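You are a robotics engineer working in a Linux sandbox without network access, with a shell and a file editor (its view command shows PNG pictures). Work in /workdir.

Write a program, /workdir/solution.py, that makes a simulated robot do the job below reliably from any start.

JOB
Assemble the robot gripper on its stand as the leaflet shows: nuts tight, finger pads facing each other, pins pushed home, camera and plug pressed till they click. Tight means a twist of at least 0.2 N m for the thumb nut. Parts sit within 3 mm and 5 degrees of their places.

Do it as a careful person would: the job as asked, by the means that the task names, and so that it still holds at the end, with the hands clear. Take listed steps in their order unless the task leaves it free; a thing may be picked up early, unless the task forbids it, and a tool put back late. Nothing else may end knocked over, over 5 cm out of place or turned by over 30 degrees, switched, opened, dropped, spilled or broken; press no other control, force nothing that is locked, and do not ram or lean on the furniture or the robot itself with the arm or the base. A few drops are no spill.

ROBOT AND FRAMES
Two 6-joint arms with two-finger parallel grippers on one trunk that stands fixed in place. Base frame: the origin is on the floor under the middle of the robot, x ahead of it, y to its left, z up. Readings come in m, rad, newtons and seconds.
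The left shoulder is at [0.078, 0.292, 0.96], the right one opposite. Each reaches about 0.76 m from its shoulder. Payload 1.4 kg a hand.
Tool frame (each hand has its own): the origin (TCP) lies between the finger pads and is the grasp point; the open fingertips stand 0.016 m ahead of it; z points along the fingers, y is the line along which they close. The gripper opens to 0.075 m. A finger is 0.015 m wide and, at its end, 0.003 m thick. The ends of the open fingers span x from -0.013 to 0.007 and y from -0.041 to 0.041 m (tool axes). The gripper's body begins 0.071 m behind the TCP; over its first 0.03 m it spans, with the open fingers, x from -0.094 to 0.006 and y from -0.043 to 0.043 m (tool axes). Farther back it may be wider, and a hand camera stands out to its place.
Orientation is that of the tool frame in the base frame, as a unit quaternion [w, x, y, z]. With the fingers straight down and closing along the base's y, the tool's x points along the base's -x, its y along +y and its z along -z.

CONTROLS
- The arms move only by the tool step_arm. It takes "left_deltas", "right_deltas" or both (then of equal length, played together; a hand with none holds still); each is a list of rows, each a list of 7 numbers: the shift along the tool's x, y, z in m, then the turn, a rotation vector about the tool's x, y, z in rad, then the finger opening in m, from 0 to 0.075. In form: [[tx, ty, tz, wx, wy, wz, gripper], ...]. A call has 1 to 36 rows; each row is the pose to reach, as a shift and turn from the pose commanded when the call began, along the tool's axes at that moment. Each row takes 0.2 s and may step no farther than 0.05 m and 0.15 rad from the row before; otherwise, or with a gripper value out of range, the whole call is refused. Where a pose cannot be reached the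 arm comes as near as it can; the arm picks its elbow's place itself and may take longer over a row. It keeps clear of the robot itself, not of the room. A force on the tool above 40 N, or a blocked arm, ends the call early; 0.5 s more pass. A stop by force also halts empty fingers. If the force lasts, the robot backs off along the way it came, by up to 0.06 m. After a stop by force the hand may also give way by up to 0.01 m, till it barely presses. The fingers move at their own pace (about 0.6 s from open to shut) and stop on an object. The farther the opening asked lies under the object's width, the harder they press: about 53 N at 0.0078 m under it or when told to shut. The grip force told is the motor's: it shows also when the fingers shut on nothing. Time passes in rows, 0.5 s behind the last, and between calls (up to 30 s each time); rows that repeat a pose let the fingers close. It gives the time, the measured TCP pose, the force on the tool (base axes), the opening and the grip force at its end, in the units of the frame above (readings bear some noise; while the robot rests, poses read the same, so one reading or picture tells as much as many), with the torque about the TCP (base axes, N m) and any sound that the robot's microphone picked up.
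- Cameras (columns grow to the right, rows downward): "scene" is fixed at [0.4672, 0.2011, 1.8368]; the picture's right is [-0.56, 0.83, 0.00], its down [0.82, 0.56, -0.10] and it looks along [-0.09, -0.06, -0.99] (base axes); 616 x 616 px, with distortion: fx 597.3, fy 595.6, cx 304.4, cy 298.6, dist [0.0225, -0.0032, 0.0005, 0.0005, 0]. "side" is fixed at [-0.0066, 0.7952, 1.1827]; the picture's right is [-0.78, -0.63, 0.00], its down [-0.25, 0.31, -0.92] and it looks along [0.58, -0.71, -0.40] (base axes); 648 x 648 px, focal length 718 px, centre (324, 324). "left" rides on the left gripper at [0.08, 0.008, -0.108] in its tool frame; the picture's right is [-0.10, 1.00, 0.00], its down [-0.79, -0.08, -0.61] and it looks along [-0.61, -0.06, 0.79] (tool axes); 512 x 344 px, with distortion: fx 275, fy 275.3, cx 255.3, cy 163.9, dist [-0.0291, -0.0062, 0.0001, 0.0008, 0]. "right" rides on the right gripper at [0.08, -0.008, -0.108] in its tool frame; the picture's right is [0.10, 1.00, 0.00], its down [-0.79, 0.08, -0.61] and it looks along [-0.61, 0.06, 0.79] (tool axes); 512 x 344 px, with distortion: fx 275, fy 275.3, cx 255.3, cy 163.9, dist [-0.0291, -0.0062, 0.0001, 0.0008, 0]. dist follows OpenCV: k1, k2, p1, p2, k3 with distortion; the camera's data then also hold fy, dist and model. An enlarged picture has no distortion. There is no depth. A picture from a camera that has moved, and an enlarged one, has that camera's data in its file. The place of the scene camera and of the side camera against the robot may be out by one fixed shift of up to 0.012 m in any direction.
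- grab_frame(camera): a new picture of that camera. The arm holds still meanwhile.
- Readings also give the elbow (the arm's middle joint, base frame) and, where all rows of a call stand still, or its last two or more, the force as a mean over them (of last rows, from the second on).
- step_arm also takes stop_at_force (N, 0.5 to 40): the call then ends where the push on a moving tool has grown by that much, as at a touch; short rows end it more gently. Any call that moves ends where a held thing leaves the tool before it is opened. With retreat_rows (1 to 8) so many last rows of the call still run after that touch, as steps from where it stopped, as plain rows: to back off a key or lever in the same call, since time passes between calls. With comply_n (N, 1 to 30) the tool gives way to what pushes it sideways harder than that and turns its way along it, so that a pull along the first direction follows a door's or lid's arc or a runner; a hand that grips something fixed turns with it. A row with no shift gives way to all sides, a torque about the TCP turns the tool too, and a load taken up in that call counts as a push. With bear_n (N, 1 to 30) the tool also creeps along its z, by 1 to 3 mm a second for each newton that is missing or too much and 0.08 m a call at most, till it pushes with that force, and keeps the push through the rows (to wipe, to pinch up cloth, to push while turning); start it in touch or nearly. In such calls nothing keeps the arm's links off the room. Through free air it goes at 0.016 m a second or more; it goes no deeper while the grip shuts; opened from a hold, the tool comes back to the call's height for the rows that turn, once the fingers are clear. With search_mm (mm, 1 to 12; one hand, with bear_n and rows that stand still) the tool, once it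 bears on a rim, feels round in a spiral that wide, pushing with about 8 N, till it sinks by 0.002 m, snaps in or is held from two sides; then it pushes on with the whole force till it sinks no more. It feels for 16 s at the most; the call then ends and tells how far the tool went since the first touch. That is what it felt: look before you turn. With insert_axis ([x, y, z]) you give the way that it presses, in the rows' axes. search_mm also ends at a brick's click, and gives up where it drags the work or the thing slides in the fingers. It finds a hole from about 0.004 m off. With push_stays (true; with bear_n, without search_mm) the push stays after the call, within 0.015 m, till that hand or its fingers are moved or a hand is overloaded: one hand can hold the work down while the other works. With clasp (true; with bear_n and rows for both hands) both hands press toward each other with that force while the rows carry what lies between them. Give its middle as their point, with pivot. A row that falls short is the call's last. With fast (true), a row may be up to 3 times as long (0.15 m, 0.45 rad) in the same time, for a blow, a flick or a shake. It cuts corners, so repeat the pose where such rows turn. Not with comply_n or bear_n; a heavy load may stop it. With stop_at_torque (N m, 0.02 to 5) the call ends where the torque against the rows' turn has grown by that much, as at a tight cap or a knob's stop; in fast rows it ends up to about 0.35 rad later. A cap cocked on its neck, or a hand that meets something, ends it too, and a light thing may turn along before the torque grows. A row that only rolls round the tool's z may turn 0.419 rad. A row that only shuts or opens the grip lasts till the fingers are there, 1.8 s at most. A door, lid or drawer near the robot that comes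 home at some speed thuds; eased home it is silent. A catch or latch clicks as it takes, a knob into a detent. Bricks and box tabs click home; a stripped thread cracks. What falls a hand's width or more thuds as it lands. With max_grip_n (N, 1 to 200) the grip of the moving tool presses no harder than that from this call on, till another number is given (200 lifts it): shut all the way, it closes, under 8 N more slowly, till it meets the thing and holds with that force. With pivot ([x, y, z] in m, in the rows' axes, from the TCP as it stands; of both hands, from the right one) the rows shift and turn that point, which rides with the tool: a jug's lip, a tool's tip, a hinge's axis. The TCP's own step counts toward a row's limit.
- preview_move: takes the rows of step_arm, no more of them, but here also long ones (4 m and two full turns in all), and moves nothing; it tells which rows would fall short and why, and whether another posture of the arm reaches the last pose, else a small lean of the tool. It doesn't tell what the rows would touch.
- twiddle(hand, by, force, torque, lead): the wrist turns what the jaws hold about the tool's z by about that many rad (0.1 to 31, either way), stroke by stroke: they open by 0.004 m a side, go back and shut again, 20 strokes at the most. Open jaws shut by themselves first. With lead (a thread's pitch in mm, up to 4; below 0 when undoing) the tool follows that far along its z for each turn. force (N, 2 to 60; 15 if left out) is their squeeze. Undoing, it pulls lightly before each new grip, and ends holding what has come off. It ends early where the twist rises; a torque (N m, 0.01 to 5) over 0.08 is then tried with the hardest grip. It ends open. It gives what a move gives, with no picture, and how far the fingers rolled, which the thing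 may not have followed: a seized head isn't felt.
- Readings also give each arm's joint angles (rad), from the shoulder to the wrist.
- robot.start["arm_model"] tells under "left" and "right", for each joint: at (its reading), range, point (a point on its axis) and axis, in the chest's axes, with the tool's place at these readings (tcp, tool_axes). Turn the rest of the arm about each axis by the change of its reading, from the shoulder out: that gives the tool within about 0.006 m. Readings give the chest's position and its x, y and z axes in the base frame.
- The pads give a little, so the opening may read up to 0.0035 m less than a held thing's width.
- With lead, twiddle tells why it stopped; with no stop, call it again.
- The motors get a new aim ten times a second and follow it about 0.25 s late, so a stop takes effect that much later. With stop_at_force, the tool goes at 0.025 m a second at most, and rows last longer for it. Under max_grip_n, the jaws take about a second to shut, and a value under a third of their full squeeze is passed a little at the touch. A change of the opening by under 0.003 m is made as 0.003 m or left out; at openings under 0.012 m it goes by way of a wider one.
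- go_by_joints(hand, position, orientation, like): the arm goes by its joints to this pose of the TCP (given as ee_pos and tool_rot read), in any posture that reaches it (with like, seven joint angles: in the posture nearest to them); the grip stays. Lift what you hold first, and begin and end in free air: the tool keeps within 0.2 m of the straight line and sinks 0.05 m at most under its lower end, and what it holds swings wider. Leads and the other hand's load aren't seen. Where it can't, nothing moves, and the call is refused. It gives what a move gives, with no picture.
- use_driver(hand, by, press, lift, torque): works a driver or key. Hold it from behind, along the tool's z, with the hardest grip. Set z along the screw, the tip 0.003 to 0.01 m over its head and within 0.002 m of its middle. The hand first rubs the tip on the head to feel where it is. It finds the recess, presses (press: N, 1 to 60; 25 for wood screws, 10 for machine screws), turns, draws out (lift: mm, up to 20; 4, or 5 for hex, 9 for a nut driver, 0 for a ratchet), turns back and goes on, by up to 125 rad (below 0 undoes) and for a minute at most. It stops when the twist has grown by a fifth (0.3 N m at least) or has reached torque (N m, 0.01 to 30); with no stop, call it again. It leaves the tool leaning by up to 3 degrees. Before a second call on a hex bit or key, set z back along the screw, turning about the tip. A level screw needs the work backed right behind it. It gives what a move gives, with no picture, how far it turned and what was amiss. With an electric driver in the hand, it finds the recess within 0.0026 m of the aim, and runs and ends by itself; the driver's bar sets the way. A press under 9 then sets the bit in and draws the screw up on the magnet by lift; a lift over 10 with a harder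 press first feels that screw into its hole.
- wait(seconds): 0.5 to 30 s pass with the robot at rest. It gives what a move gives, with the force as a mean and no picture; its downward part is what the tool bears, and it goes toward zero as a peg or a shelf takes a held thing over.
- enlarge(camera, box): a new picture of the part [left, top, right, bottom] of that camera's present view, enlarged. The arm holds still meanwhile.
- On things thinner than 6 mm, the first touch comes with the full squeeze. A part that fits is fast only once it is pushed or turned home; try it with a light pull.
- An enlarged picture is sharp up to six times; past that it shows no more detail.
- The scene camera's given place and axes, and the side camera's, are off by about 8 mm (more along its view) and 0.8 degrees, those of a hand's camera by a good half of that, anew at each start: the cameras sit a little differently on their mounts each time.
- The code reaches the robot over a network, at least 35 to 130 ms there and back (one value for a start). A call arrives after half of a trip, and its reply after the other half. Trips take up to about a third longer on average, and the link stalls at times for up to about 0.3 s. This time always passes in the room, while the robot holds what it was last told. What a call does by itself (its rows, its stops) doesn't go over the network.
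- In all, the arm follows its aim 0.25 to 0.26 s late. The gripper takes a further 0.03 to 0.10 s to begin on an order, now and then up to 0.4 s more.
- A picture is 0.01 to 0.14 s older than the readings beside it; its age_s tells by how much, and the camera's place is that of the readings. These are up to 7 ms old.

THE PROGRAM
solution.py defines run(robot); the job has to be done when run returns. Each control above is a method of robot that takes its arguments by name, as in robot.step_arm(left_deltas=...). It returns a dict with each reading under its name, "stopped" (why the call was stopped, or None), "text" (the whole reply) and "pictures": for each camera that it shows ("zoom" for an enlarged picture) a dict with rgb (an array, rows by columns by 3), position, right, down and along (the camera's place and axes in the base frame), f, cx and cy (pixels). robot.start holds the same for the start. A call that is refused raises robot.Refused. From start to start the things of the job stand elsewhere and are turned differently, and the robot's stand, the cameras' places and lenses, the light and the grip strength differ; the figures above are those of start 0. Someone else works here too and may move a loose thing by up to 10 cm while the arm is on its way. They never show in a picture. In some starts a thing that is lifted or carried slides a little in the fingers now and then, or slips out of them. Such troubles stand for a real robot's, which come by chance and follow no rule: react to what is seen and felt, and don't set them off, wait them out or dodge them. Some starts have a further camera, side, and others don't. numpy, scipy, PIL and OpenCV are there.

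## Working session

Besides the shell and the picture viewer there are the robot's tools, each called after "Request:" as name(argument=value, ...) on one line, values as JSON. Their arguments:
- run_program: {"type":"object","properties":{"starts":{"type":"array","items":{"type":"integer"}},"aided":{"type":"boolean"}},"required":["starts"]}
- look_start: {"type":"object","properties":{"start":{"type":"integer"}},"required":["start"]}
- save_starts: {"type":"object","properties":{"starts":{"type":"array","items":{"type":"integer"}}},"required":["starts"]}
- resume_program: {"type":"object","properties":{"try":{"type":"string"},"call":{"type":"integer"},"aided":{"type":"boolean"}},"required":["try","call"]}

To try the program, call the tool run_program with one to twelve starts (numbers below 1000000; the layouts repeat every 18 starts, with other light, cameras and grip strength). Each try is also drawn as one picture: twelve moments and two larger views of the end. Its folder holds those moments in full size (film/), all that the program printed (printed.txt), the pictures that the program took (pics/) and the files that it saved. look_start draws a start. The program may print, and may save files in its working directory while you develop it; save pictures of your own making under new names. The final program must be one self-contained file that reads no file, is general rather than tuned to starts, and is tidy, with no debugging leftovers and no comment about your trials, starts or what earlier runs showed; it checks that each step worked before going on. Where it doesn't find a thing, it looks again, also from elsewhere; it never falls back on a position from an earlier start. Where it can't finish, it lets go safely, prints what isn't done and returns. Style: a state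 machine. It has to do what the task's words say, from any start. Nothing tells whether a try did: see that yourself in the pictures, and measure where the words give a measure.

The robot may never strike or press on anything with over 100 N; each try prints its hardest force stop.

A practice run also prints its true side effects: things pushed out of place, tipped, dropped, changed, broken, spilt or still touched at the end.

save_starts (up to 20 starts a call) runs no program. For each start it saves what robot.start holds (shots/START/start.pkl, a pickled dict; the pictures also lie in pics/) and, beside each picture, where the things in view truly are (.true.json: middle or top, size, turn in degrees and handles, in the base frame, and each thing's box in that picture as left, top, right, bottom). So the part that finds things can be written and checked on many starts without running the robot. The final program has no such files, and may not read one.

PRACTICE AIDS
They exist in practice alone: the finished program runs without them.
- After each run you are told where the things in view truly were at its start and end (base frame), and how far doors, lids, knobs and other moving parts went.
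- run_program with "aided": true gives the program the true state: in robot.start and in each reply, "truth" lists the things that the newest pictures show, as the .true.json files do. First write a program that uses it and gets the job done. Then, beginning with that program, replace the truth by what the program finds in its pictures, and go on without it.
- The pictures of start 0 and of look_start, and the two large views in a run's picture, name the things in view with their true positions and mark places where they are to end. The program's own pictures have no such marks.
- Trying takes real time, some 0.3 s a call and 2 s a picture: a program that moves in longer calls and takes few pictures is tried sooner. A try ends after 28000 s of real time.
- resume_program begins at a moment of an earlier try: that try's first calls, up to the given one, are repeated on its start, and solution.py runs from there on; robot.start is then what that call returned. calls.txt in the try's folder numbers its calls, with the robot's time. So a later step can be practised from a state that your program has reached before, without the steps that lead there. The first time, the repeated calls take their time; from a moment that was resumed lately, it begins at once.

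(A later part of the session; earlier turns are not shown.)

```bash
cd /workdir && cat src/k_plan.py src/e_parts.py
```

```text
# ---------------------------------------------------------------- planning

GAP = 3.5 * MM


def shifted(way, T):
    return pose(way) @ T


def crowding(clearances, wanted):
    """What it costs to come as near as that to hard things and to piles."""
    hard, piles = clearances[:2]
    return (2 * ramp(hard, wanted, 0) ** 2 + 30 * ramp(hard, 1.5 * MM, -2 * MM) ** 2 + np.where(hard < -2 * MM, 1e3, 0)
            + 2 * ramp(piles, wanted, 0) ** 2 + 12 * ramp(piles, 0, -0.01))


def strain(room):
    """What it costs to come as near as that to the arm's limits."""
    return np.where(room > 0.04, 1.2 * ramp(room, 0.25, 0.04) ** 2, 1e3)


def route(world, hand, goal, opening=0.0):
    """The corners of a clear way through the joints' space to some joint readings, and its cost."""
    load = hand.held and apply(hand.held.local, hand.held.shape.cloud[::2])

    def leg(a, b):
        if (key := (a.tobytes(), b.tobytes())) not in legs:
            postures = hand.spaced([a, b], 0.015)
            hard, piles, top = world.clearance(*hand.balls(postures, max(opening, hand.opening), load), hand.held)
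            costs = 1 + 6 * crowding((np.minimum(hard, top), piles), 0.03)
            if hand.held:
                costs += 3 * ~world.room.on_bench(hand.kinematics.frames(postures)[-1][:, :3, 3], 0.04)
            legs[key] = 0.015 * costs.sum()
        return legs[key]

    def ways_out(q):
        fold = np.array([q[0], *folded(0)[1:5], q[5]])
        lifted, room = hand.kinematics.solve(np.array([pose(EZ * h) for h in (0.04, 0.1)]) @ hand.kinematics.frames(q)[-1])
        ways = [[]] + [[q + s * (fold - q)] for s in (0.25, 0.5, 1)]
        return ways + [[lifted[0]] + way for way in ways[:3]] * bool(room[0] > 0.02) + [[lifted[1]]] * bool(room[1] > 0.02)

    legs, best = {}, (np.inf, None)
    paths = [[hand.q, *out, *back[::-1], goal] for out in ways_out(hand.q) for back in ways_out(goal)]
    tips = [hand.kinematics.frames(np.array(path))[-1][:, :3, 3] for path in paths]
    lengths = [np.linalg.norm(np.diff(tip, axis=0), axis=1).sum() for tip in tips]
    for k in np.argsort(lengths):
        cost = 0.0
        for a, b in zip(paths[k], paths[k][1:]):
            cost += leg(a, b) if max(cost, lengths[k]) < best[0] else np.inf
        best = min(best, (cost, paths[k]), key=lambda entry: entry[0])
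    return best[1], best[0]


def view_posture(world, hand, target, distance, azimuth=None):
    """Joint readings from which the hand's camera has a point in view (along an azimuth, if given), and a cost."""
    aim = rot(EY * -20 * DEG) @ EZ
    R = np.array([hand_down(yaw * DEG) @ rot(EY * tilt * DEG) for yaw in range(-180, 180, 15) for tilt in range(-30, 25, 10)])
    scales = np.repeat([1, 1.2, 1.45, 1.75], len(R))
    T = np.tile(np.eye(4), (len(scales), 1, 1))
    T[:, :3, :3] = np.tile(R, (4, 1, 1))
    sight = T[:, :3, :3] @ aim
    T[:, :3, 3] = target - sight * distance * scales[:, None] - T[:, :3, :3] @ hand.mount[:3, 3]
    q, room = hand.reach(T)
    cost = strain(room - 0.06) + 3 * (scales - 1) + 2 * (sight[:, 2] + 0.8) ** 2 + 0.1 * np.abs(q - hand.q).sum(1)
    if azimuth is not None:
        cost += 3 * np.linalg.norm(sight[:, :2] - 0.6 * rot(EZ * azimuth)[:2, 0], axis=1)
    order = np.argsort(cost)[:80]
    hard, piles, top = world.clearance(*hand.balls(q[order], OPEN))
    cost = cost[order] + 3 * crowding((np.minimum(hard - 0.02, top - 0.05), piles), 0.04)
    return q[order[cost.argmin()]], cost.min()


def way_out(world, thing):
    """How to lift a part: straight up, or first along the bench if something stands over it."""
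    X = apply(thing.T, thing.shape.cloud[::3])
    ways = np.array([rot(EZ * k * 30 * DEG) @ EX * far * MM for far in (0, 8, 16, 24, 32) for k in range(12 if far else 1)])
    paths = [[X + way * s + EZ * h * MM for s, h in ((0.5, 4), (1, 4), (1, 15), (1, 25), (1, 35))] for way in ways]
    hard = world.clearance(np.reshape(paths, (len(ways), -1, 3)), 0.0, thing)[0]
    return ways[np.argmin(np.linalg.norm(ways, axis=1) / 0.01 + 20 * ramp(hard, 3 * MM, -6 * MM))] + EZ * 0.035


def span(shape, T):
    """The opening that takes in what lies between the jaws of a shape with the pose T in the tool's frame."""
    x, y, z = apply(T, shape.cloud).T / MM
    within = (z < TIP + 1) & (x < 9) & (x > np.interp(-z, -JAW_LEVELS[:, 0], JAW_LEVELS[:, 1]) - 3)
    return 2 * np.abs(y[within]).max(initial=0) * MM


class Grasps:
    """Ways to hold a part: the tool's pose in its frame, the width, the way to draw back, a cost."""

    def __init__(self, kind, rows):
        self.pose, self.width, self.cost = (np.array(column) for column in zip(*rows))
        clouds = [apply(inv(G), kind.shape.cloud) for G in self.pose]
        self.back = np.array([(TIP + 14) * MM - X[np.abs(X[:, 0]) < 0.03, 2].min(initial=0.01) for X in clouds]).clip(0, 0.06)
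        self.balls = np.array([apply(G, GRIPPER.balls(w + 2 * GAP)[:, :3]) for G, w, _ in rows], np.float32)
        self.radii = GRIPPER.balls(OPEN)[:, 3]


@functools.lru_cache(None)
def ways_to_hold(kind):
    rows = []
    for axis, width, middle, dislike in kind.grips:
        snug, wide = GRIPPER.balls((width + 2) * MM), GRIPPER.jaws((width + 14) * MM)
        for y in (axis, -axis):
            for turn in np.arange(36) * 10 * DEG:
                z = rot(y * turn) @ (EX if axis[2] else -EZ)
                for depth in (3.5, 5, 7, 10, 13):
                    G = pose(np.array(middle) * MM, np.stack([np.cross(y, z), y, z], 1)) @ pose((EZ * (depth - TIP) - EX) * MM)
                    if (kind.shape.distance(apply(G, snug[:, :3])) - 1.5 * snug[:, 3]).min() > 0.3 * MM:
                        cramped = ramp(kind.shape.distance(apply(G, wide)).min(), 6.5 * MM, 0)
                        rows.append((G, width * MM, dislike + 1.2 * ramp(depth, 11, 3) ** 2 + 8 * cramped ** 2))
    return rows


class Place:
    """Where a part may be taken or left: poses that come to the same, the way out, what to do there, costs."""

    def __init__(self, poses, out, turns=(), push=0.0, cost=0.0):
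        self.poses, self.out, self.turns, self.push = poses, out, turns, push
        self.costs = np.broadcast_to(cost, len(poses))

    def tool_poses(self, T, G, back):
        """The tool at the place, on the way out with the part, drawn back without it, and turned."""
        at, drawn = T @ G, np.array(G)
        drawn[..., :3, 3] -= G[..., :3, 2] * np.asarray(back)[..., None]
        return np.stack([at, shifted(self.out, at), T @ drawn] + [T @ turned(EZ * a) @ G for a in self.turns], -3)


class Plan:
    """The cheapest way to bring a part to a place: which hand takes it how, and where it goes next.

    Where no grasp suits both ends, the part is set down once or twice on the way and taken anew. `ghosts` will
    be there by the time the part goes in; with `aside` it is set down first, out of their way.
    """

    def __init__(self, world, thing, step, banned=(), ghosts=(), aside=False):
        self.world, self.thing, self.step, self.banned, self.ghosts, self.aside = world, thing, step, banned, ghosts, aside
        self.places, self.entries, self.cost, self.checked = [], [], np.zeros(0), np.zeros(0, bool)
        holder = next((hand for hand in world.hands if hand.held is thing), None)
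        self.grasps = Grasps(thing.kind, ways_to_hold(thing.kind) + ([(inv(thing.local), holder.opening + MM, 0)] if holder else []))
        if holder:
            self.places.append(None)
            self.entries.append((0, world.hands.index(holder), len(self.grasps.pose) - 1, thing.T))
            self.cost, self.checked = np.zeros(1), np.ones(1, bool)
        elif thing.parent:
            self._add([step.place()])
        else:
            skews = np.array([0] if thing.kind.spin == 0 and abs(thing.T[2, 2]) > 0.9 else [0, 8, -8, 16, -16, 28, -28, 40, -40])
            T = thing.T @ turned(EZ * math.atan2(-thing.T[2, 0], thing.T[2, 1]) * (thing.kind.spin == 0))
            poses = [turned(EZ * skew * DEG, thing.middle) @ T @ twin for skew in skews for twin in thing.kind.twins()]
            self._add([Place(poses, way_out(world, thing), cost=np.repeat(skews, len(poses) // len(skews)) ** 2 / 80)])
        self._add([step.place()])
        self.total, chain = self._search()
        if self.total > 7 and (holder or not thing.parent):
            self._add(self._rests())
            self.total, chain = self._search()
        if chain:
            (_, hand, grasp, start), (place, _, _, self.end) = self.entries[chain[0]], self.entries[chain[1]]
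            self.hand, self.final, self.skew = world.hands[hand], place == 1, inv(thing.T) @ start
            self.grasp, self.width, self.back = self.grasps.pose[grasp], self.grasps.width[grasp], self.grasps.back[grasp]

    def _add(self, places):
        grasps, costs = self.grasps, [self.cost]
        for place in places:
            for T, extra in zip(place.poses, place.costs):
                down = -grasps.pose[:, :3, 2] @ T[2, :3]
                ids = np.flatnonzero((down > -0.1) & (np.abs(grasps.pose[:, :3, 1] @ T[2, :3]) < 0.75))
                floor = min(BENCH - T[2, 3], (self.thing.shape.cloud @ T[2, :3]).min())
                top = (grasps.balls[ids] @ T[2, :3].astype(np.float32) - grasps.radii).min(1) - floor
                ids, top = ids[top > 0.4 * MM], top[top > 0.4 * MM]
                if not len(ids):
                    continue
                poses = place.tool_poses(T, grasps.pose[ids], grasps.back[ids])
                base = (extra + grasps.cost[ids] / 2 + 0.6 * ramp(top, 3 * MM, 0) ** 2 + (8 if place.turns else 0.8) * (1 - down[ids])
                        + 6 * (grasps.pose[ids, :3, 1] @ T[2, :3]) ** 2)
                for k, hand in enumerate(self.world.hands):
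                    q, room = hand.reach(poses)
                    cost = base + strain(room.min(1)) * (8 if place.turns else 3 if place.push else 1)
                    if place.push:
                        cost += 4 * ramp(place.push * hand.lever(q[:, 0], T), 0.5 * WRIST, 2.5 * WRIST)
                    for other, tool in self.banned:
                        alike = np.abs(poses[:, 0, :3] - tool[:3]) < [0.3, 0.3, 0.3, 0.03]
                        cost += 3 * (other is hand) * alike.all((1, 2))
                    self.entries += [(len(self.places), k, g, T) for g in ids[cost < 100]]
                    costs.append(cost[cost < 100])
            self.places.append(place)
        self.cost = np.concatenate(costs)
        self.checked = np.concatenate([self.checked, np.zeros(len(self.cost) - len(self.checked), bool)])

    def _rests(self):
        """Free places on the bench to set the part down in."""
        world, kind = self.world, self.thing.kind
        spots = np.stack(np.meshgrid(np.arange(0.2, 0.62, 0.015), np.arange(-0.5, 0.5, 0.015), [BENCH + 0.01]), -1)
        spots = spots.reshape(-1, 3)
        spots = spots[world.room.on_bench(spots, 0.03 + 0.3 * kind.radius)]
        free = np.minimum(*world.clearance(spots[:, None] + EZ * [[0], [0.03]], 0.0, self.thing, 0.08)[:2])
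        beside = np.abs(apply(inv(world.stand.T), spots)[:, :2] - [0, -0.025]) - [0.09, 0.075]
        free = np.minimum(free, np.linalg.norm(beside.clip(0), axis=1))
        away = np.array([np.linalg.norm((spots - hand.kinematics.foot)[:, :2], axis=1) for hand in world.hands])
        worth = free.clip(None, 0.07) - 0.3 * (away.min(0) - 0.42).clip(0) - 0.1 * (away.max(0) - 0.45).clip(0)
        places = []
        for _ in range(8):
            spot = spots[worth.argmax()]
            worth[np.linalg.norm(spots - spot, axis=1) < 0.06] = -1
            for up in kind.set_downs:
                upright = abs(up[2]) == 1
                for yaw in np.arange(1 if upright and not kind.spin else 12 // (kind.spin if upright else 1)) * 30 * DEG:
                    T = kind.resting(up, yaw, spot)
                    places.append(Place([T @ twin for twin in kind.twins()], EZ * 0.035, cost=2.0))
        return places

    def _search(self):
        """Find the cheapest chain of entries, checking for room only those that promise to be part of it."""
        if not self.entries:
            return np.inf, None
        place, hand, grasp = np.array([entry[:3] for entry in self.entries]).T
        hold = hand * len(self.grasps.pose) + grasp
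        for _ in range(400):
            resting, rounds = np.where(np.arange(len(self.places)) == 0, 0, np.inf), []
            for k in range(3 if len(self.places) > 2 else 1):
                taken, held = resting[place] + self.cost, np.full(2 * len(self.grasps.pose), np.inf)
                np.minimum.at(held, hold, taken)
                left, resting = held[hold] + self.cost, np.full(len(self.places), np.inf)
                np.minimum.at(resting, place, left)
                resting[:2 if self.aside and k == 0 else 1] = np.inf
                rounds.append((resting[1], taken, left))
            last = int(np.argmin([entry[0] for entry in rounds]))
            if rounds[last][0] > 60:
                break
            chain, at = [], 1
            for _, taken, left in rounds[last::-1]:
                leave = np.where(place == at, left, np.inf).argmin()
                take = np.where(hold == hold[leave], taken, np.inf).argmin()
                chain, at = [take, leave] + chain, place[take]
            if self.checked[chain].all():
                return rounds[last][0], chain
            for k, entry in enumerate(chain):
                if not self.checked[entry]:
                    rivals = np.flatnonzero((place == place[entry]) & ~self.checked)
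                    rivals = rivals[np.argsort(rounds[k // 2][2][rivals] if k % 2 else self.cost[rivals])[:8]]
                    self._check(np.union1d(rivals, entry))
        return np.inf, None

    def _unseen(self, hand, T, tool):
        """The share of the part at T that other things hide from the hand's camera."""
        solids = [solid for thing in (*self.world.things, *self.ghosts) if thing is not self.thing
                  and np.linalg.norm(thing.middle - T[:3, 3]) < 0.15 for solid in moved(thing.shape.solids, thing.T)]
        return hidden(apply(T, self.thing.shape.cloud[::3]), (tool @ hand.mount)[:3, 3], solids).mean()

    def _check(self, ids):
        balls, shape = [], self.thing.shape
        for k in ids:
            place, hand, grasp, T = self.entries[k]
            hand, opening = self.world.hands[hand], self.grasps.width[grasp] + 2 * GAP
            poses = self.places[place].tool_poses(T, self.grasps.pose[grasp], self.grasps.back[grasp])
            poses = np.concatenate([poses, [between(poses[0], other, 0.4) for other in poses[1:]]])
            if place == 0:
                opening += max(span(shape, inv(poses[0]) @ self.thing.T) - span(shape, inv(poses[0]) @ T), 0)
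                self.cost[k] += 1e3 * (opening > OPEN) + 3 * self._unseen(hand, T, poses[2])
            balls.append(hand.balls(hand.reach(poses)[0], opening, at=poses))
            if place == 1:
                out = pose(self.places[1].out * 0.8)
                self.cost[k] += 8 * self._unseen(hand, out @ T, out @ poses[0])
            if place > 1:
                spot = apply(T, self.thing.shape.cloud)
                self.cost[k] += crowding(self.world.clearance(spot[None], 6 * MM, self.thing), 0.01)[0]
                self.cost[k] += 1e3 * (not self.world.room.on_bench(spot, 0.005).all())
        ghosts = () if self.aside and place == 0 else self.ghosts
        clear = self.world.clearance(np.concatenate([X for X, _ in balls]), balls[0][1], self.thing, ghosts=ghosts)
        turning = place == 1 and len(self.step.turns) > 0
        self.cost[ids] += crowding([d.reshape(len(ids), -1).min(1) for d in clear], 0.009) * (1 + 2 * turning)
        self.checked[ids] = True


# ---------------------------------------------------------------- the parts

BENCH = 0.72
FRONT = rot(EX * math.pi / 2)


class Kind:
    """One kind of part: its shape, the axes that can point up at rest, and where it can be gripped.

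    `spin` tells how many turns about its z leave it looking the same (0: it is round). A grip is the closing
    axis, the width there (mm), the middle of the grip (mm) and how much less it is liked.
    """

    def __init__(self, name, shape, colour, count, spin, rests, rare_rests=(), grips=(), set_downs=()):
        self.name, self.shape, self.colour, self.count, self.spin = name, shape, colour, count, spin
        self.rests, self.rare_rests, self.grips = list(rests), list(rare_rests), list(grips)
        self.set_downs = list(set_downs or rests)
        low, high = shape.cloud.min(0), shape.cloud.max(0)
        self.middle, self.size = (low + high) / 2, high - low
        self.radius = np.linalg.norm(self.size) / 2

    def resting(self, up, yaw, spot):
        """The pose on the bench with the axis `up` upward and the middle over `spot`."""
        tip = np.cross(up, EZ)
        R = rot(EZ * yaw) @ rot(unit(tip) * math.acos(up[2]) if tip.any() else EX * math.acos(up[2]))
        middle = R @ self.middle
        return pose([spot[0] - middle[0], spot[1] - middle[1], BENCH - (self.shape.cloud @ R[2]).min()], R)

    def twins(self):
        """The turns about its z that change nothing."""
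        count = self.spin or 24
        return [turned(EZ * 2 * math.pi * k / count) for k in range(count)]


PLATE = dict(ends=(0.3, 1), creases=(0, 1, 0))


def stand_shape():
    shape = Shape(1.5).box((110, 80, 6), (0, 0, 3), BLACK, fillet=0.8, ends=(0.5, 1))
    for x, y in ((1, 1), (1, -1), (-1, 1), (-1, -1)):
        shape.hole(7.5, (46.2 * x, 31 * y, 6.2), METAL, dark_inside=False)
    shape.rod(57.5, 6, 25, BLACK, ends=(0, 0.5))
    shape.box((140, 43.8, 9.8), (0, 0, 36.9), METAL, fillet=0.6, ends=(0.6, 1), creases=(0, 0.6, 0))
    for x in (-57, 57):
        shape.rod(5.8, 41.8, 83.7, METAL, at=(x, 0), fillet=1.2, ends=(0, 1))
    return shape


def spacer_shape():
    shape = Shape(1.5).box((140, 44, 12), (0, 0, 6), WHITE, 6.4, 0.4, **PLATE)
    return shape.hole(6, (-57, 0, 11.2), WHITE).hole(6, (57, 0, 11.2), WHITE)


def bracket_shape():
    shape = Shape(1.5).box((140, 44, 10), (0, 0, 5), BLUE, 6.4, 0.6, ends=(0.6, 1), creases=(0, 0.4, 0))
    shape.hole(7.6, (-57, 0, 10), BLUE).hole(7.6, (57, 0, 10), BLUE)
    shape.box((51.4, 54.7, 10), (0, -48.35, 5), BLUE, ends=(0.6, 1), creases=(0, 0.4, 0))
    return shape.mark((26, 16), (0, -56, 10), BLUE)


def body_shape():
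    shape = Shape(1.5).box((140, 44, 7.7), (0, 0, 3.85), BLACK, 6.2, 0.6)
    shape.hole(7.4, (-57, 0, 7.7), BLACK).hole(7.4, (57, 0, 7.7), BLACK)
    shape.box((57.6, 44, 42), (0, 0, 25), BLACK, fillet=3.8, ends=(0, 1))
    shape.patch((44.6, 20.7), (0, -22.1, 26.6), WHITE, FRONT).patch((44.6, 20.7), (0, 22.1, 26.6), WHITE, FRONT.T)
    for x in (-17, 17):
        shape.box((20.1, 29.9, 20), (x, 0, 56), METAL, fillet=0.3, creases=(0, 0.4, 0.3))
        shape.mark((10.4, 14.6), (x, 0, 66), METAL)
        shape.hole(4.8, (x, -15, 57.1), METAL, R=FRONT).hole(4.8, (x, 15, 57.1), METAL, R=FRONT.T)
    return shape


def nut_shape():
    shape = Shape().rod(20, 0, 5, BRASS, ends=(0.5, 0), creases=(0.6, 0, 0)).hole(8, (0, 0, 0), BRASS, R=FRONT @ FRONT)
    return shape.rod(25.8, 5, 26, BRASS, ends=(0.5, 1), creases=(0.6, 0.6, 0)).hole(6.6, (0, 0, 26), BRASS)


def finger_shape():
    shape = Shape().box((9.8, 14, 20), (0, 0, 10), METAL, fillet=0.6, ends=(1, 0), creases=(0.2, 0, 0.2))
    shape.hole(5.8, (0, -7, 10), METAL, R=FRONT).hole(5.8, (0, 7, 10), METAL, R=FRONT.T)
    shape.box((13.8, 18.1, 48.4), (0, 0, 44.2), METAL, fillet=1.2, creases=(0.1, 0.5, 0.2))
    return shape.box((4, 16.3, 27), (7.9, 0, 53.5), BLUE, fillet=0.8)


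def pin_shape():
    return Shape().box((15, 15, 22), (0, 0, 41), RED, fillet=2.5).rod(5, 0, 30, METAL, fillet=0.8, ends=(1, 0))


def camera_shape():
    shape = Shape().box((24.2, 14.2, 9), (0, 0, -4.5), BLACK, fillet=1.0, ends=(1, 0))
    shape.box((52.1, 32.1, 26), (0, 0, 13), YELLOW, 4, 1.2).hole(12.2, (15, 0, 26), YELLOW)
    return shape.rod(20, 26, 30.8, BLACK, at=(-11, 0), fillet=0.6)


def plug_shape():
    shape = Shape().rod(9.9, 0, 8.5, METAL, fillet=0.8, ends=(1, 0)).rod(14.8, 8.5, 19.4, METAL, fillet=0.3)
    return shape.rod(14.2, 19.4, 32.9, ORANGE, fillet=3.2, ends=(0, 1))


def tray_shape():
    shape = Shape(1.5).box((170, 44, 12), (0, 0, 6), WHITE, 4, 0.6, **PLATE).mark((26, 16), (36, 0, 12), WHITE)
    return shape.mark((11.5, 15.5), (-66, 0, 12), WHITE).mark((11.5, 15.5), (-22, 0, 12), WHITE)


def holder_shape():
    return Shape().box((28, 28, 10), (0, 0, 5), WHITE, 4, **PLATE).hole(10.7, (0, 0, 10), WHITE)


STAND = Kind("stand", stand_shape(), METAL, 1, 2, [EZ])
TRAY = Kind("tray", tray_shape(), WHITE, 1, 1, [EZ])
HOLDER = Kind("holder", holder_shape(), WHITE, 1, 4, [EZ])
SPACER = Kind("spacer plate", spacer_shape(), WHITE, 1, 2, [EZ], [EY], [(EY, 44, (0, 0, 6), 0), (EY, 44, (25, 0, 6), 0.5)])
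BRACKET = Kind("camera bracket", bracket_shape(), BLUE, 1, 1, [EZ], [],
               [(EY, 44, (x, 0, 5), abs(x) / 15 - 2.6) for x in (-47, -40, 40, 47)] + [(EX, 52, (0, y, 5), 0.5) for y in (-38, -45)])
BODY = Kind("gripper body", body_shape(), BLACK, 1, 2, [EZ], [EY],
            [(EY, 44, (0, 0, 34), 0), (EX, 58, (0, 0, 34), 0.2)])
NUT = Kind("thumb nut", nut_shape(), BRASS, 2, 0, [EZ], [-EZ, EY], [(EX, 26, (0, 0, 16), 0)], [EZ, EY])
FINGER = Kind("padded finger", finger_shape(), BLUE, 2, 1, [EZ, EY, -EY, EX], [-EZ, -EX],
              [(EY, 18, (0, 0, 56), 0), (EX, 17, (1.5, 0, 57), 0.2)], [EZ, EY, -EY])
PIN = Kind("lock pin", pin_shape(), RED, 2, 4, [EY], [-EZ], [(EX, 15, (0, 0, 43), 0), (EZ, 52, (0, 0, 26), 3)])
CAMERA = Kind("wrist camera", camera_shape(), YELLOW, 1, 1, [EY, -EY], [EZ, EX, -EX],
              [(EX, 52, (0, 0, 13), 0), (EY, 32, (0, 0, 14), 0), (EZ, 40, (-7, 0, 11), 3)], [EY, -EY, EZ])
PLUG = Kind("link plug", plug_shape(), ORANGE, 1, 0, [EY], [EZ, -EZ],
            [(EX, 14.5, (0, 0, 22), 0), (EZ, 33, (0, 0, 16.5), 4)], [EY, EZ])
COLLAR = Shape().rod(20, 30.9, 31, METAL, ends=(0, 1), creases=(0, 1, 0))
OVER = turned(EX * math.pi, EZ * 15.5 * MM)
LOOKALIKES = [[BRACKET], [BODY], [TRAY, SPACER], [CAMERA], [PIN], [HOLDER, NUT], [PLUG], [FINGER]]
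```

```bash
cd /workdir && cat src/j_world.py src/f_belief.py
```

```text
# ---------------------------------------------------------------- seeing and keeping clear

class Thing(Frame):
    """A part or a fixture. `trust` adds up how well the pictures bore it out."""

    def __init__(self, belief, kind, T):
        super().__init__(belief, None, T, spread(0.05, 0.05))
        self.kind, self.shape = kind, kind.shape
        self.fitted, self.trust = False, 0.0
        self.settled = self.explained = np.zeros(3)

    @property
    def middle(self):
        return apply(self.T, self.kind.middle)

    @property
    def rise(self):
        """How high the thing that bears it is; 0 on the bench."""
        height = apply(self.T, self.shape.cloud)[:, 2].min() - BENCH
        return height * (height > 4 * MM)


def in_jaws(local, size):
    """The covariance of a held thing's pose, which the jaws fix only along the line in which they close."""
    A = adjoint(inv(local))
    return A @ spread([size, 0.25, size], [0.3, 1.2 * size, 0.3]) @ A.T


class Ghost:
    """The room that a part is going to take."""

    def __init__(self, kind, T):
        self.kind, self.shape, self.T, self.middle = kind, kind.shape, T, apply(T, kind.middle)


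class Eye:
    """A camera. It keeps a few of its pictures until an arm moves."""

    def __init__(self, robot, name, frame, hand=None):
        self.robot, self.name, self.frame, self.hand = robot, name, frame, hand
        self.lens = Picture(robot.start["pictures"][name])
        self.table = self.lens.table
        self.kept, self.kept_at = [], None

    def box_round(self, uv):
        """The part of the view to enlarge so as to show some pixels; None if that is about the whole."""
        size = self.lens.size
        low, high = uv.min(0).clip(0, size), uv.max(0).clip(0, size)
        share = max(((high - low + 12) / size).max(), 1 / 6)
        if share > 0.8:
            return None
        low = ((low + high - share * size) / 2).clip(0, size * (1 - share))
        return [int(v) for v in (*low, *np.minimum(low + share * size + 1, size))]

    def shoot(self, box):
        reply = self.robot.enlarge(camera=self.name, box=box) if box else self.robot.grab_frame(camera=self.name)
        picture = Picture(reply["pictures"]["zoom" if box else self.name])
        if self.hand:
            self.hand.read(picture.told @ inv(self.hand.mount))
        self.kept = self.kept[:1] + self.kept[1:][-3:] + [picture]
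        return picture


class World:
    """What the robot knows, and its ways to learn more."""

    def __init__(self, robot):
        self.belief = Belief()
        self.hands = [Hand(robot, name, self.belief) for name in ("left", "right")]
        self.eyes = {hand: Eye(robot, hand.name, hand.camera, hand) for hand in self.hands}
        told = Picture(robot.start["pictures"]["scene"]).told
        self.scene = Eye(robot, "scene", Frame(self.belief, None, told, spread([9, 9, 15], 0.8)))
        self.things, self.stand, self.room = [], None, None

    def blockers(self, eye, but=None):
        """The solids that may hide something from an eye, in its frame."""
        into = inv(eye.frame.T)
        solids = [solid for thing in self.things if thing is not but for solid in moved(thing.shape.solids, into @ thing.T)]
        if eye.hand:
            return solids + moved(GRIPPER.solids(eye.hand.opening)[3:], into @ eye.hand.tool.T)
        return solids + [solid for hand in self.hands for solid in moved(hand.solids(), into)]

    def picture(self, eye, X=None, margin=0.0):
        """A picture of the whole view, or one enlarged round the points X with a margin (m)."""
        moves = sum(hand.moves for hand in self.hands)
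        if eye.kept_at != moves:
            eye.kept, eye.kept_at = [], moves
        box, C = None, eye.lens.ray(np.array([(0, 0), eye.lens.size - 1]))
        if X is not None:
            C = apply(inv(eye.frame.T), X)
            C = np.vstack([C + margin * np.array([1, 1, 0]), C - margin * np.array([1, 1, 0])])
            C = C[C[:, 2] > 0.02]
            uv = eye.lens.pixels(C)
            if not eye.lens.inside(uv).any():
                return None
            box, C = eye.box_round(uv), C[eye.lens.inside(uv)]
        wanted = eye.lens.f * (eye.lens.size[0] / (box[2] - box[0]) if box else 1)
        for picture in eye.kept:
            if picture.f > 0.7 * wanted and picture.inside(picture.pixels(C), -1).all():
                return picture
        picture = eye.shoot(box)
        self._tint(eye, picture)
        return picture

    def _tint(self, eye, picture):
        """Read the bench top's tints where it should show."""
        camera = eye.frame.T
        uv = np.stack(np.meshgrid(*[np.linspace(5, n - 6, 26) for n in picture.size]), -1).reshape(-1, 2)
        spots = on_plane(picture, camera, uv, BENCH)
        X = apply(inv(camera), spots)
        bare = self.room.seen_bare(spots) if self.room else np.linalg.norm(spots[:, :2] - [0.45, 0], axis=1) < 0.35
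        picture.table = eye.table
        picture.read_table(uv[bare][~hidden(X[bare], np.zeros(3), self.blockers(eye), None, 3 * MM)])
        eye.table = picture.table

    def fit(self, eye, frame, shape, blockers):
        """Fit a shape where it is believed to be, in a picture enlarged to suit."""
        margin = 3 * math.sqrt(np.linalg.eigvalsh(frame.doubt(eye.frame)[:3, :3])[-1]) + 3 * MM
        picture = self.picture(eye, apply(frame.T, shape.rows[::5, :3]), margin)
        if picture is None:
            return None
        return Fit(picture, shape, frame.seen_from(eye.frame)[0], frame.doubt(eye.frame), blockers)

    def _hiding(self, eye, thing):
        """The solids in front of a thing, or None if too little of it can show."""
        M = thing.seen_from(eye.frame)[0]
        blockers = in_the_way(self.blockers(eye, thing), apply(M, thing.kind.middle), thing.kind.radius + 0.02)
        sight = Sight(eye.lens, thing.shape, M, blockers, 0.5)
        return blockers if len(sight.X) * sight.length > 0.8 * thing.kind.radius else None

    def take_bearings(self, eye):
        """Place a hand's camera roughly by where the things show in its whole view."""
        picture = self.picture(eye)
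        for thing in sorted(self.things, key=lambda t: -t.kind.radius * (1 + (t.kind is BRACKET))):
            blockers = self._hiding(eye, thing)
            if blockers is not None:
                fit = Fit(picture, thing.shape, thing.seen_from(eye.frame)[0], thing.doubt(eye.frame), blockers)
                if fit.merit > 0.3 and fit.sight.framed > 0.6:
                    self.belief.learn(thing, eye.frame, fit.M, *fit.place_only())

    def watch(self, eye, thing):
        """Look at a thing and learn from it. Returns how well it showed (0 to 1), or None if it can't show there."""
        blockers = self._hiding(eye, thing)
        fit = None if blockers is None else self.fit(eye, thing, thing.shape, blockers)
        if fit is None or not fit.shown:
            return None
        if fit.surprise > 25 and fit.merit > 0.35 and not thing.fitted and not thing.parent:
            thing.loosen(at_rest(thing.kind, thing.T, 4, 4, 1, 1))
            fit = self.fit(eye, thing, thing.shape, blockers)
        merit = fit.merit if fit.surprise < 30 else 0.0
        if merit > 0.35:
            self.belief.learn(thing, eye.frame, fit.M, fit.H, fit.g)
        thing.trust += (merit - 0.42) * min(fit.shown / (3 * thing.kind.radius), 1) * (1 if eye.hand else 0.3)
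        return merit

    def examine(self, eye, thing):
        """Watch a loose thing, after trying whether it lies, or sits in the jaws, otherwise than believed."""
        kind, blockers = thing.kind, self._hiding(eye, thing)
        picture = None if blockers is None else self.picture(eye, apply(thing.T, thing.shape.cloud), 0.012)
        if picture is None:
            return None
        if thing is eye.hand.held:
            thing.loosen(in_jaws(thing.local, 0.3))
        fit = Fit(picture, thing.shape, thing.seen_from(eye.frame)[0], thing.doubt(eye.frame), blockers)
        merit = fit.merit * (fit.surprise < 30)
        rival = None
        if thing is not eye.hand.held:
            rival = hunt(picture, eye.frame.T, kind, thing.middle, 15, self.blockers(eye, thing), True, thing.rise)
            if rival and rival.merit > max(merit + 0.07, 0.35):
                self.lay(thing, eye.frame.T @ rival.M)
        elif merit < 0.42:
            starts = [turned(EY * turn * DEG, EZ * 0.008) @ thing.local for turn in range(-20, 21, 4)]
            rival = max((Fit(picture, thing.shape, inv(eye.frame.local) @ local, in_jaws(local, 3), blockers)
                         for local in starts), key=lambda entry: entry.merit * entry.shown * (1 - 10 * apart(entry.M, fit.M)))
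            if rival.merit > 0.35 and rival.merit * rival.shown > 1.35 * merit * fit.shown:
                thing.loosen(in_jaws(thing.local, 5))
                self.belief.learn(thing, eye.frame, rival.M, rival.H, rival.g)
        log('examine', kind.name, f'{fit.merit:.2f} sur {fit.surprise:.0f}', rival and f'{rival.merit:.2f} {off(fit.M, rival.M)}')
        merit = self.watch(eye, thing)
        if kind is NUT and merit and merit > 0.25 and self._upturned(eye, thing, picture, blockers):
            lift = apply(thing.T, thing.shape.cloud)[:, 2].min() - apply(thing.T @ OVER, thing.shape.cloud)[:, 2].min()
            if thing.parent:
                thing.shift_by(OVER)
            else:
                self.lay(thing, pose(EZ * lift) @ thing.T @ OVER)
            return self.watch(eye, thing)
        return merit

    @staticmethod
    def _upturned(eye, nut, picture, blockers):
        """Whether the ring of a nut's collar tells that the other end shows than is believed."""
        M = nut.seen_from(eye.frame)[0]
        facing = -unit(apply(M, NUT.middle)) @ M[:3, 2]
        ring = Fit(picture, COLLAR, M if facing > 0 else M @ OVER, spread([0.5, 0.5, 0.8], 0.5), blockers)
        log('ring', round(facing, 2), round(ring.support, 2), round(ring.shown / MM))
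        return abs(facing) > 0.6 and ring.shown > 0.04 and (ring.support > 0.42) == (facing > 0)

    def watch_jaws(self, hand):
        """The jaws' outline tells how the camera sits on the hand."""
        fit = self.fit(self.eyes[hand], hand.tool, GRIPPER.outline(hand.opening), [])
        if fit.support > 0.4 and fit.surprise < 30:
            self.belief.learn(hand.tool, hand.camera, fit.M, fit.H, fit.g)
        return fit.support

    def candidates(self, eye, kinds, count, near=None, thorough=False, rise=0.0, but=None):
        """Resting things of some kinds that an eye sees and that are not known yet: (merit, kind, pose), best first."""
        whole, camera, found = self.picture(eye), eye.frame.T, []
        blockers = self.blockers(eye, but)

        def region(X):
            reach = np.min([np.linalg.norm((X - hand.kinematics.foot)[..., :2], axis=-1) for hand in self.hands], 0)
            return ((reach < 0.78) & (self.room.on_bench(X, 0.002) if self.room else X[..., 0] > 0.25)
                    & (near is None or np.linalg.norm((X - near)[..., :2], axis=-1) < 0.16))

        for kind in kinds:
            reach = max(0.6 * kind.radius, 0.015)
            spots = likely_spots(whole, camera, kind, region, rise)
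            spots = spots[~hidden(apply(inv(camera), spots), np.zeros(3), blockers, None, 0.0)]
            if self.room and len(spots):
                spots = spots[self.room.distances(spots)[0] > -0.025]
            for spot in spots[:count]:
                picture = self.picture(eye, spot[None], 1.2 * kind.radius + reach)
                fit = picture and hunt(picture, camera, kind, spot, reach / MM, blockers, thorough, rise)
                if fit and fit.merit > 0.33 and fit.shown > 1.2 * kind.radius and (not rise or self.borne(kind, camera @ fit.M)):
                    found.append((fit.merit * math.sqrt(fit.sight.framed), kind, camera @ fit.M))
        found.sort(key=lambda entry: -entry[0])
        best, known = [], [(0, thing.kind, thing.T) for thing in self.things if thing is not but]
        for merit, kind, T in found:
            if not any(overlap(kind, T, other, U) for _, other, U in best + known):
                best.append((merit, kind, T))
        return best

    def borne(self, kind, T):
        """Whether a thing would touch a bigger one with its foot."""
        X = apply(T, kind.shape.cloud)
        foot = X[X[:, 2] < X[:, 2].min() + 2 * MM]
        return any(other.shape.distance(apply(inv(other.T), foot)).min() < 3 * MM + 0.1 * (foot[0, 2] - BENCH)
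                   for other in self.things if other.kind.radius > 0.9 * kind.radius and other.kind is not kind)

    def lay(self, thing, T):
        """Believe no more than that a thing rests about at T: flat if that is nearly so, and maybe on another thing."""
        kind, flat = thing.kind, laid_flat(thing.kind, T)
        if apart(flat, T) > 3.5 * MM:
            return thing.reset(None, T, at_rest(kind, T, 15, 5, 5, 5))
        return thing.reset(None, flat, at_rest(kind, flat, 15, 5, 6 if self.borne(kind, flat) else 0.4, 0.5))

    def add(self, eye, kind, T):
        thing = Thing(self.belief, kind, T)
        self.lay(thing, T)
        self.things.append(thing)
        self.watch(eye, thing)
        thing.trust = min(thing.trust, 0.1)
        return thing

    def clearance(self, X, radii, but=None, within=0.03, ghosts=()):
        """For rows of balls: each row's least distance to hard things, to piles and to the bench top."""
        flat = X.reshape(-1, 3)
        hard, piles = self.room.distances(flat)
        hard = np.minimum(hard, to_trunk(flat))
        low, high = flat.min(0) - 0.09, flat.max(0) + 0.09
        reach = np.broadcast_to(radii, X.shape[:-1]).ravel() + within
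        for thing in (*self.things, *ghosts):
            middle, radius = thing.middle, thing.kind.radius
            if thing is not but and (middle + radius > low).all() and (middle - radius < high).all():
                near = np.flatnonzero(((flat - middle) ** 2).sum(1) < (radius + reach) ** 2)
                hard[near] = np.minimum(hard[near], thing.shape.distance(apply(inv(thing.T), flat[near])))
        return [(d.reshape(X.shape[:-1]) - radii).min(-1) for d in (hard, piles, flat[:, 2] - BENCH)]


def to_trunk(X):
    """How far points are from the slab that carries the arms and from the arms' feet."""
    x, y, z = X[:, 0], np.abs(X[:, 1]), X[:, 2]
    slab = np.maximum(np.maximum(x - 0.16, y - 0.45), z - 0.89)
    return np.minimum(slab, np.maximum(np.hypot(x - 0.06, y - 0.3) - 0.06, z - 0.99))


def overlap(kind, T, other, U):
    """Whether two things would take up the same room."""
    if kind.radius > other.radius:
        kind, T, other, U = other, U, kind, T
    X = apply(inv(U) @ T, kind.middle + 0.7 * (kind.shape.cloud - kind.middle))
    return (other.shape.distance(X) < 0).mean() > 0.1


# ---------------------------------------------------------------- what is believed to be where

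def spread(shift, turn):
    """A covariance from deviations in mm and degrees, one number or three each."""
    return np.diag(np.concatenate([np.ones(3) * shift * MM, np.ones(3) * turn * DEG]) ** 2)


def difference(A, B):
    """The six numbers that nudge the pose A to B."""
    D = inv(A) @ B
    return np.concatenate([D[:3, 3], rotvec(D)])


def apart(A, B):
    """How far two poses differ, a turn counting as the way that it makes at 50 mm."""
    return np.linalg.norm(difference(A, B) * [1, 1, 1, 0.05, 0.05, 0.05])


class Frame:
    """A pose in a parent frame whose error is a part of the belief."""

    def __init__(self, belief, parent, local, covariance):
        self.belief, self.parent, self.local = belief, parent, local
        self.at = belief.add(self, covariance)

    def correct(self, d):
        self.local = nudge(self.local, d)

    def slope(self):
        return np.eye(6)

    @property
    def T(self):
        return self.parent.T @ self.local if self.parent else self.local

    def jacobian(self):
        """How this frame moves in itself with each error of the belief."""
        J = adjoint(inv(self.local)) @ self.parent.jacobian() if self.parent else np.zeros((6, len(self.belief.P)))
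        J[:, self.at] += self.slope()
        return J

    def seen_from(self, other):
        """The pose in another frame (None: the room), and its Jacobian."""
        if other is None:
            return self.T, self.jacobian()
        M = inv(other.T) @ self.T
        return M, self.jacobian() - adjoint(inv(M)) @ other.jacobian()

    def doubt(self, other=None):
        J = self.seen_from(other)[1]
        return J @ self.belief.P @ J.T

    def attach(self, parent):
        """Ride with another parent from now on."""
        self.local, J = self.seen_from(parent)
        self.parent = parent
        P = self.belief.P
        P[self.at] = J @ P
        P[:, self.at] = P @ J.T

    def reset(self, parent, local, covariance):
        self.parent, self.local = parent, local
        self.belief.P[self.at] = self.belief.P[:, self.at] = 0
        self.loosen(covariance)

    def loosen(self, covariance):
        self.belief.P[self.at, self.at] += covariance

    def shift_by(self, D):
        """Move by D in its own frame, taking the doubt along."""
        A, P = adjoint(inv(D)), self.belief.P
        self.local = self.local @ D
        P[self.at] = A @ P[self.at]
        P[:, self.at] = P[:, self.at] @ A.T

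    def fade(self, share, covariance):
        """Keep only a share of what was learnt about an error that comes and goes."""
        self.local = between(pose(), self.local, share)
        self.belief.P[self.at] *= share
        self.belief.P[:, self.at] *= share
        self.loosen((1 - share ** 2) * covariance)


class Joints(Frame):
    """The tool as the joints really put it: their readings err by offsets, scales, sag and backlash."""

    DEVIATION = np.concatenate([np.array([0.5, 1.8, 1.8, 3, 3, 3]) * DEG, [0.015] * 6, [0.05, 0.05, 0.05, 0.15, 0.001]])
    USUAL = np.array([0, 0.8, 1.2, 1.0, math.pi / 2, 0])

    def __init__(self, belief, parent, kinematics):
        super().__init__(belief, parent, pose(), np.diag(self.DEVIATION ** 2))
        self.kinematics = kinematics
        self.errors = np.zeros(len(self.DEVIATION))
        self.errors[-1] = 0.002
        self.q, self.lag, self._slope = None, 0.0, None

    def terms(self, q, lag):
        _, elbow, pitch, wrist, T = self.kinematics.frames(q)
        out = unit((pitch - self.kinematics.foot) * [1, 1, 0])
        elbow, pitch, hand = (np.array([elbow, pitch, (wrist + T[:3, 3]) / 2]) - self.kinematics.foot) @ out
        A = np.zeros((6, len(self.errors)))
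        A[:, :6], A[:, 6:12] = np.eye(6), np.diag(q - self.USUAL)
        A[1, 12], A[1, 13], A[2, 14], A[3, 15] = pitch - 0.4, elbow - 0.15, pitch - elbow - 0.22, hand - pitch
        A[0, 16] = -lag
        return A

    def lag_at(self, q):
        """Which side of its backlash the first joint is on after going straight to q."""
        return float(np.clip(self.lag + (q[0] - self.q[0]) / 0.003, -1, 1)) if self.q is not None else 0.0

    def pass_by(self, q):
        self.lag, self.q = self.lag_at(q), q

    def read(self, q):
        self.pass_by(q)
        self.correct(0)

    def correct(self, d):
        self.errors = self.errors + d
        self.local = self.kinematics.frames(self.q + self.terms(self.q, self.lag) @ self.errors)[-1]
        self._slope = None

    def slope(self):
        if self._slope is None:
            A = self.terms(self.q, self.lag)
            self._slope = self.kinematics.jacobian(self.q + A @ self.errors) @ A
        return self._slope


class Belief:
    """One Kalman filter over the errors of the cameras, the arms and the things."""

    def __init__(self):
        self.P = np.zeros((0, 0))
        self.frames = []

    def add(self, frame, covariance):
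        at = slice(len(self.P), len(self.P) + len(covariance))
        self.P = np.pad(self.P, (0, len(covariance)))
        self.P[at, at] = covariance
        self.frames.append(frame)
        return at

    def learn(self, frame, viewer, M, H, g):
        """Take in a fit of `frame` as seen from `viewer`: the normal equations H, g at the pose M."""
        total = np.zeros(len(self.P))
        for _ in range(3):
            now, J = frame.seen_from(viewer)
            gain = self.P @ J.T @ np.linalg.inv(np.eye(6) + H @ J @ self.P @ J.T)
            step = gain @ (g - H @ (difference(M, now) - J @ total)) - total
            total += step
            for other in self.frames:
                other.correct(step[other.at])
            if np.abs(step).max() < 0.002:
                break
        self.P -= gain @ H @ J @ self.P
        self.P = (self.P + self.P.T) / 2
```

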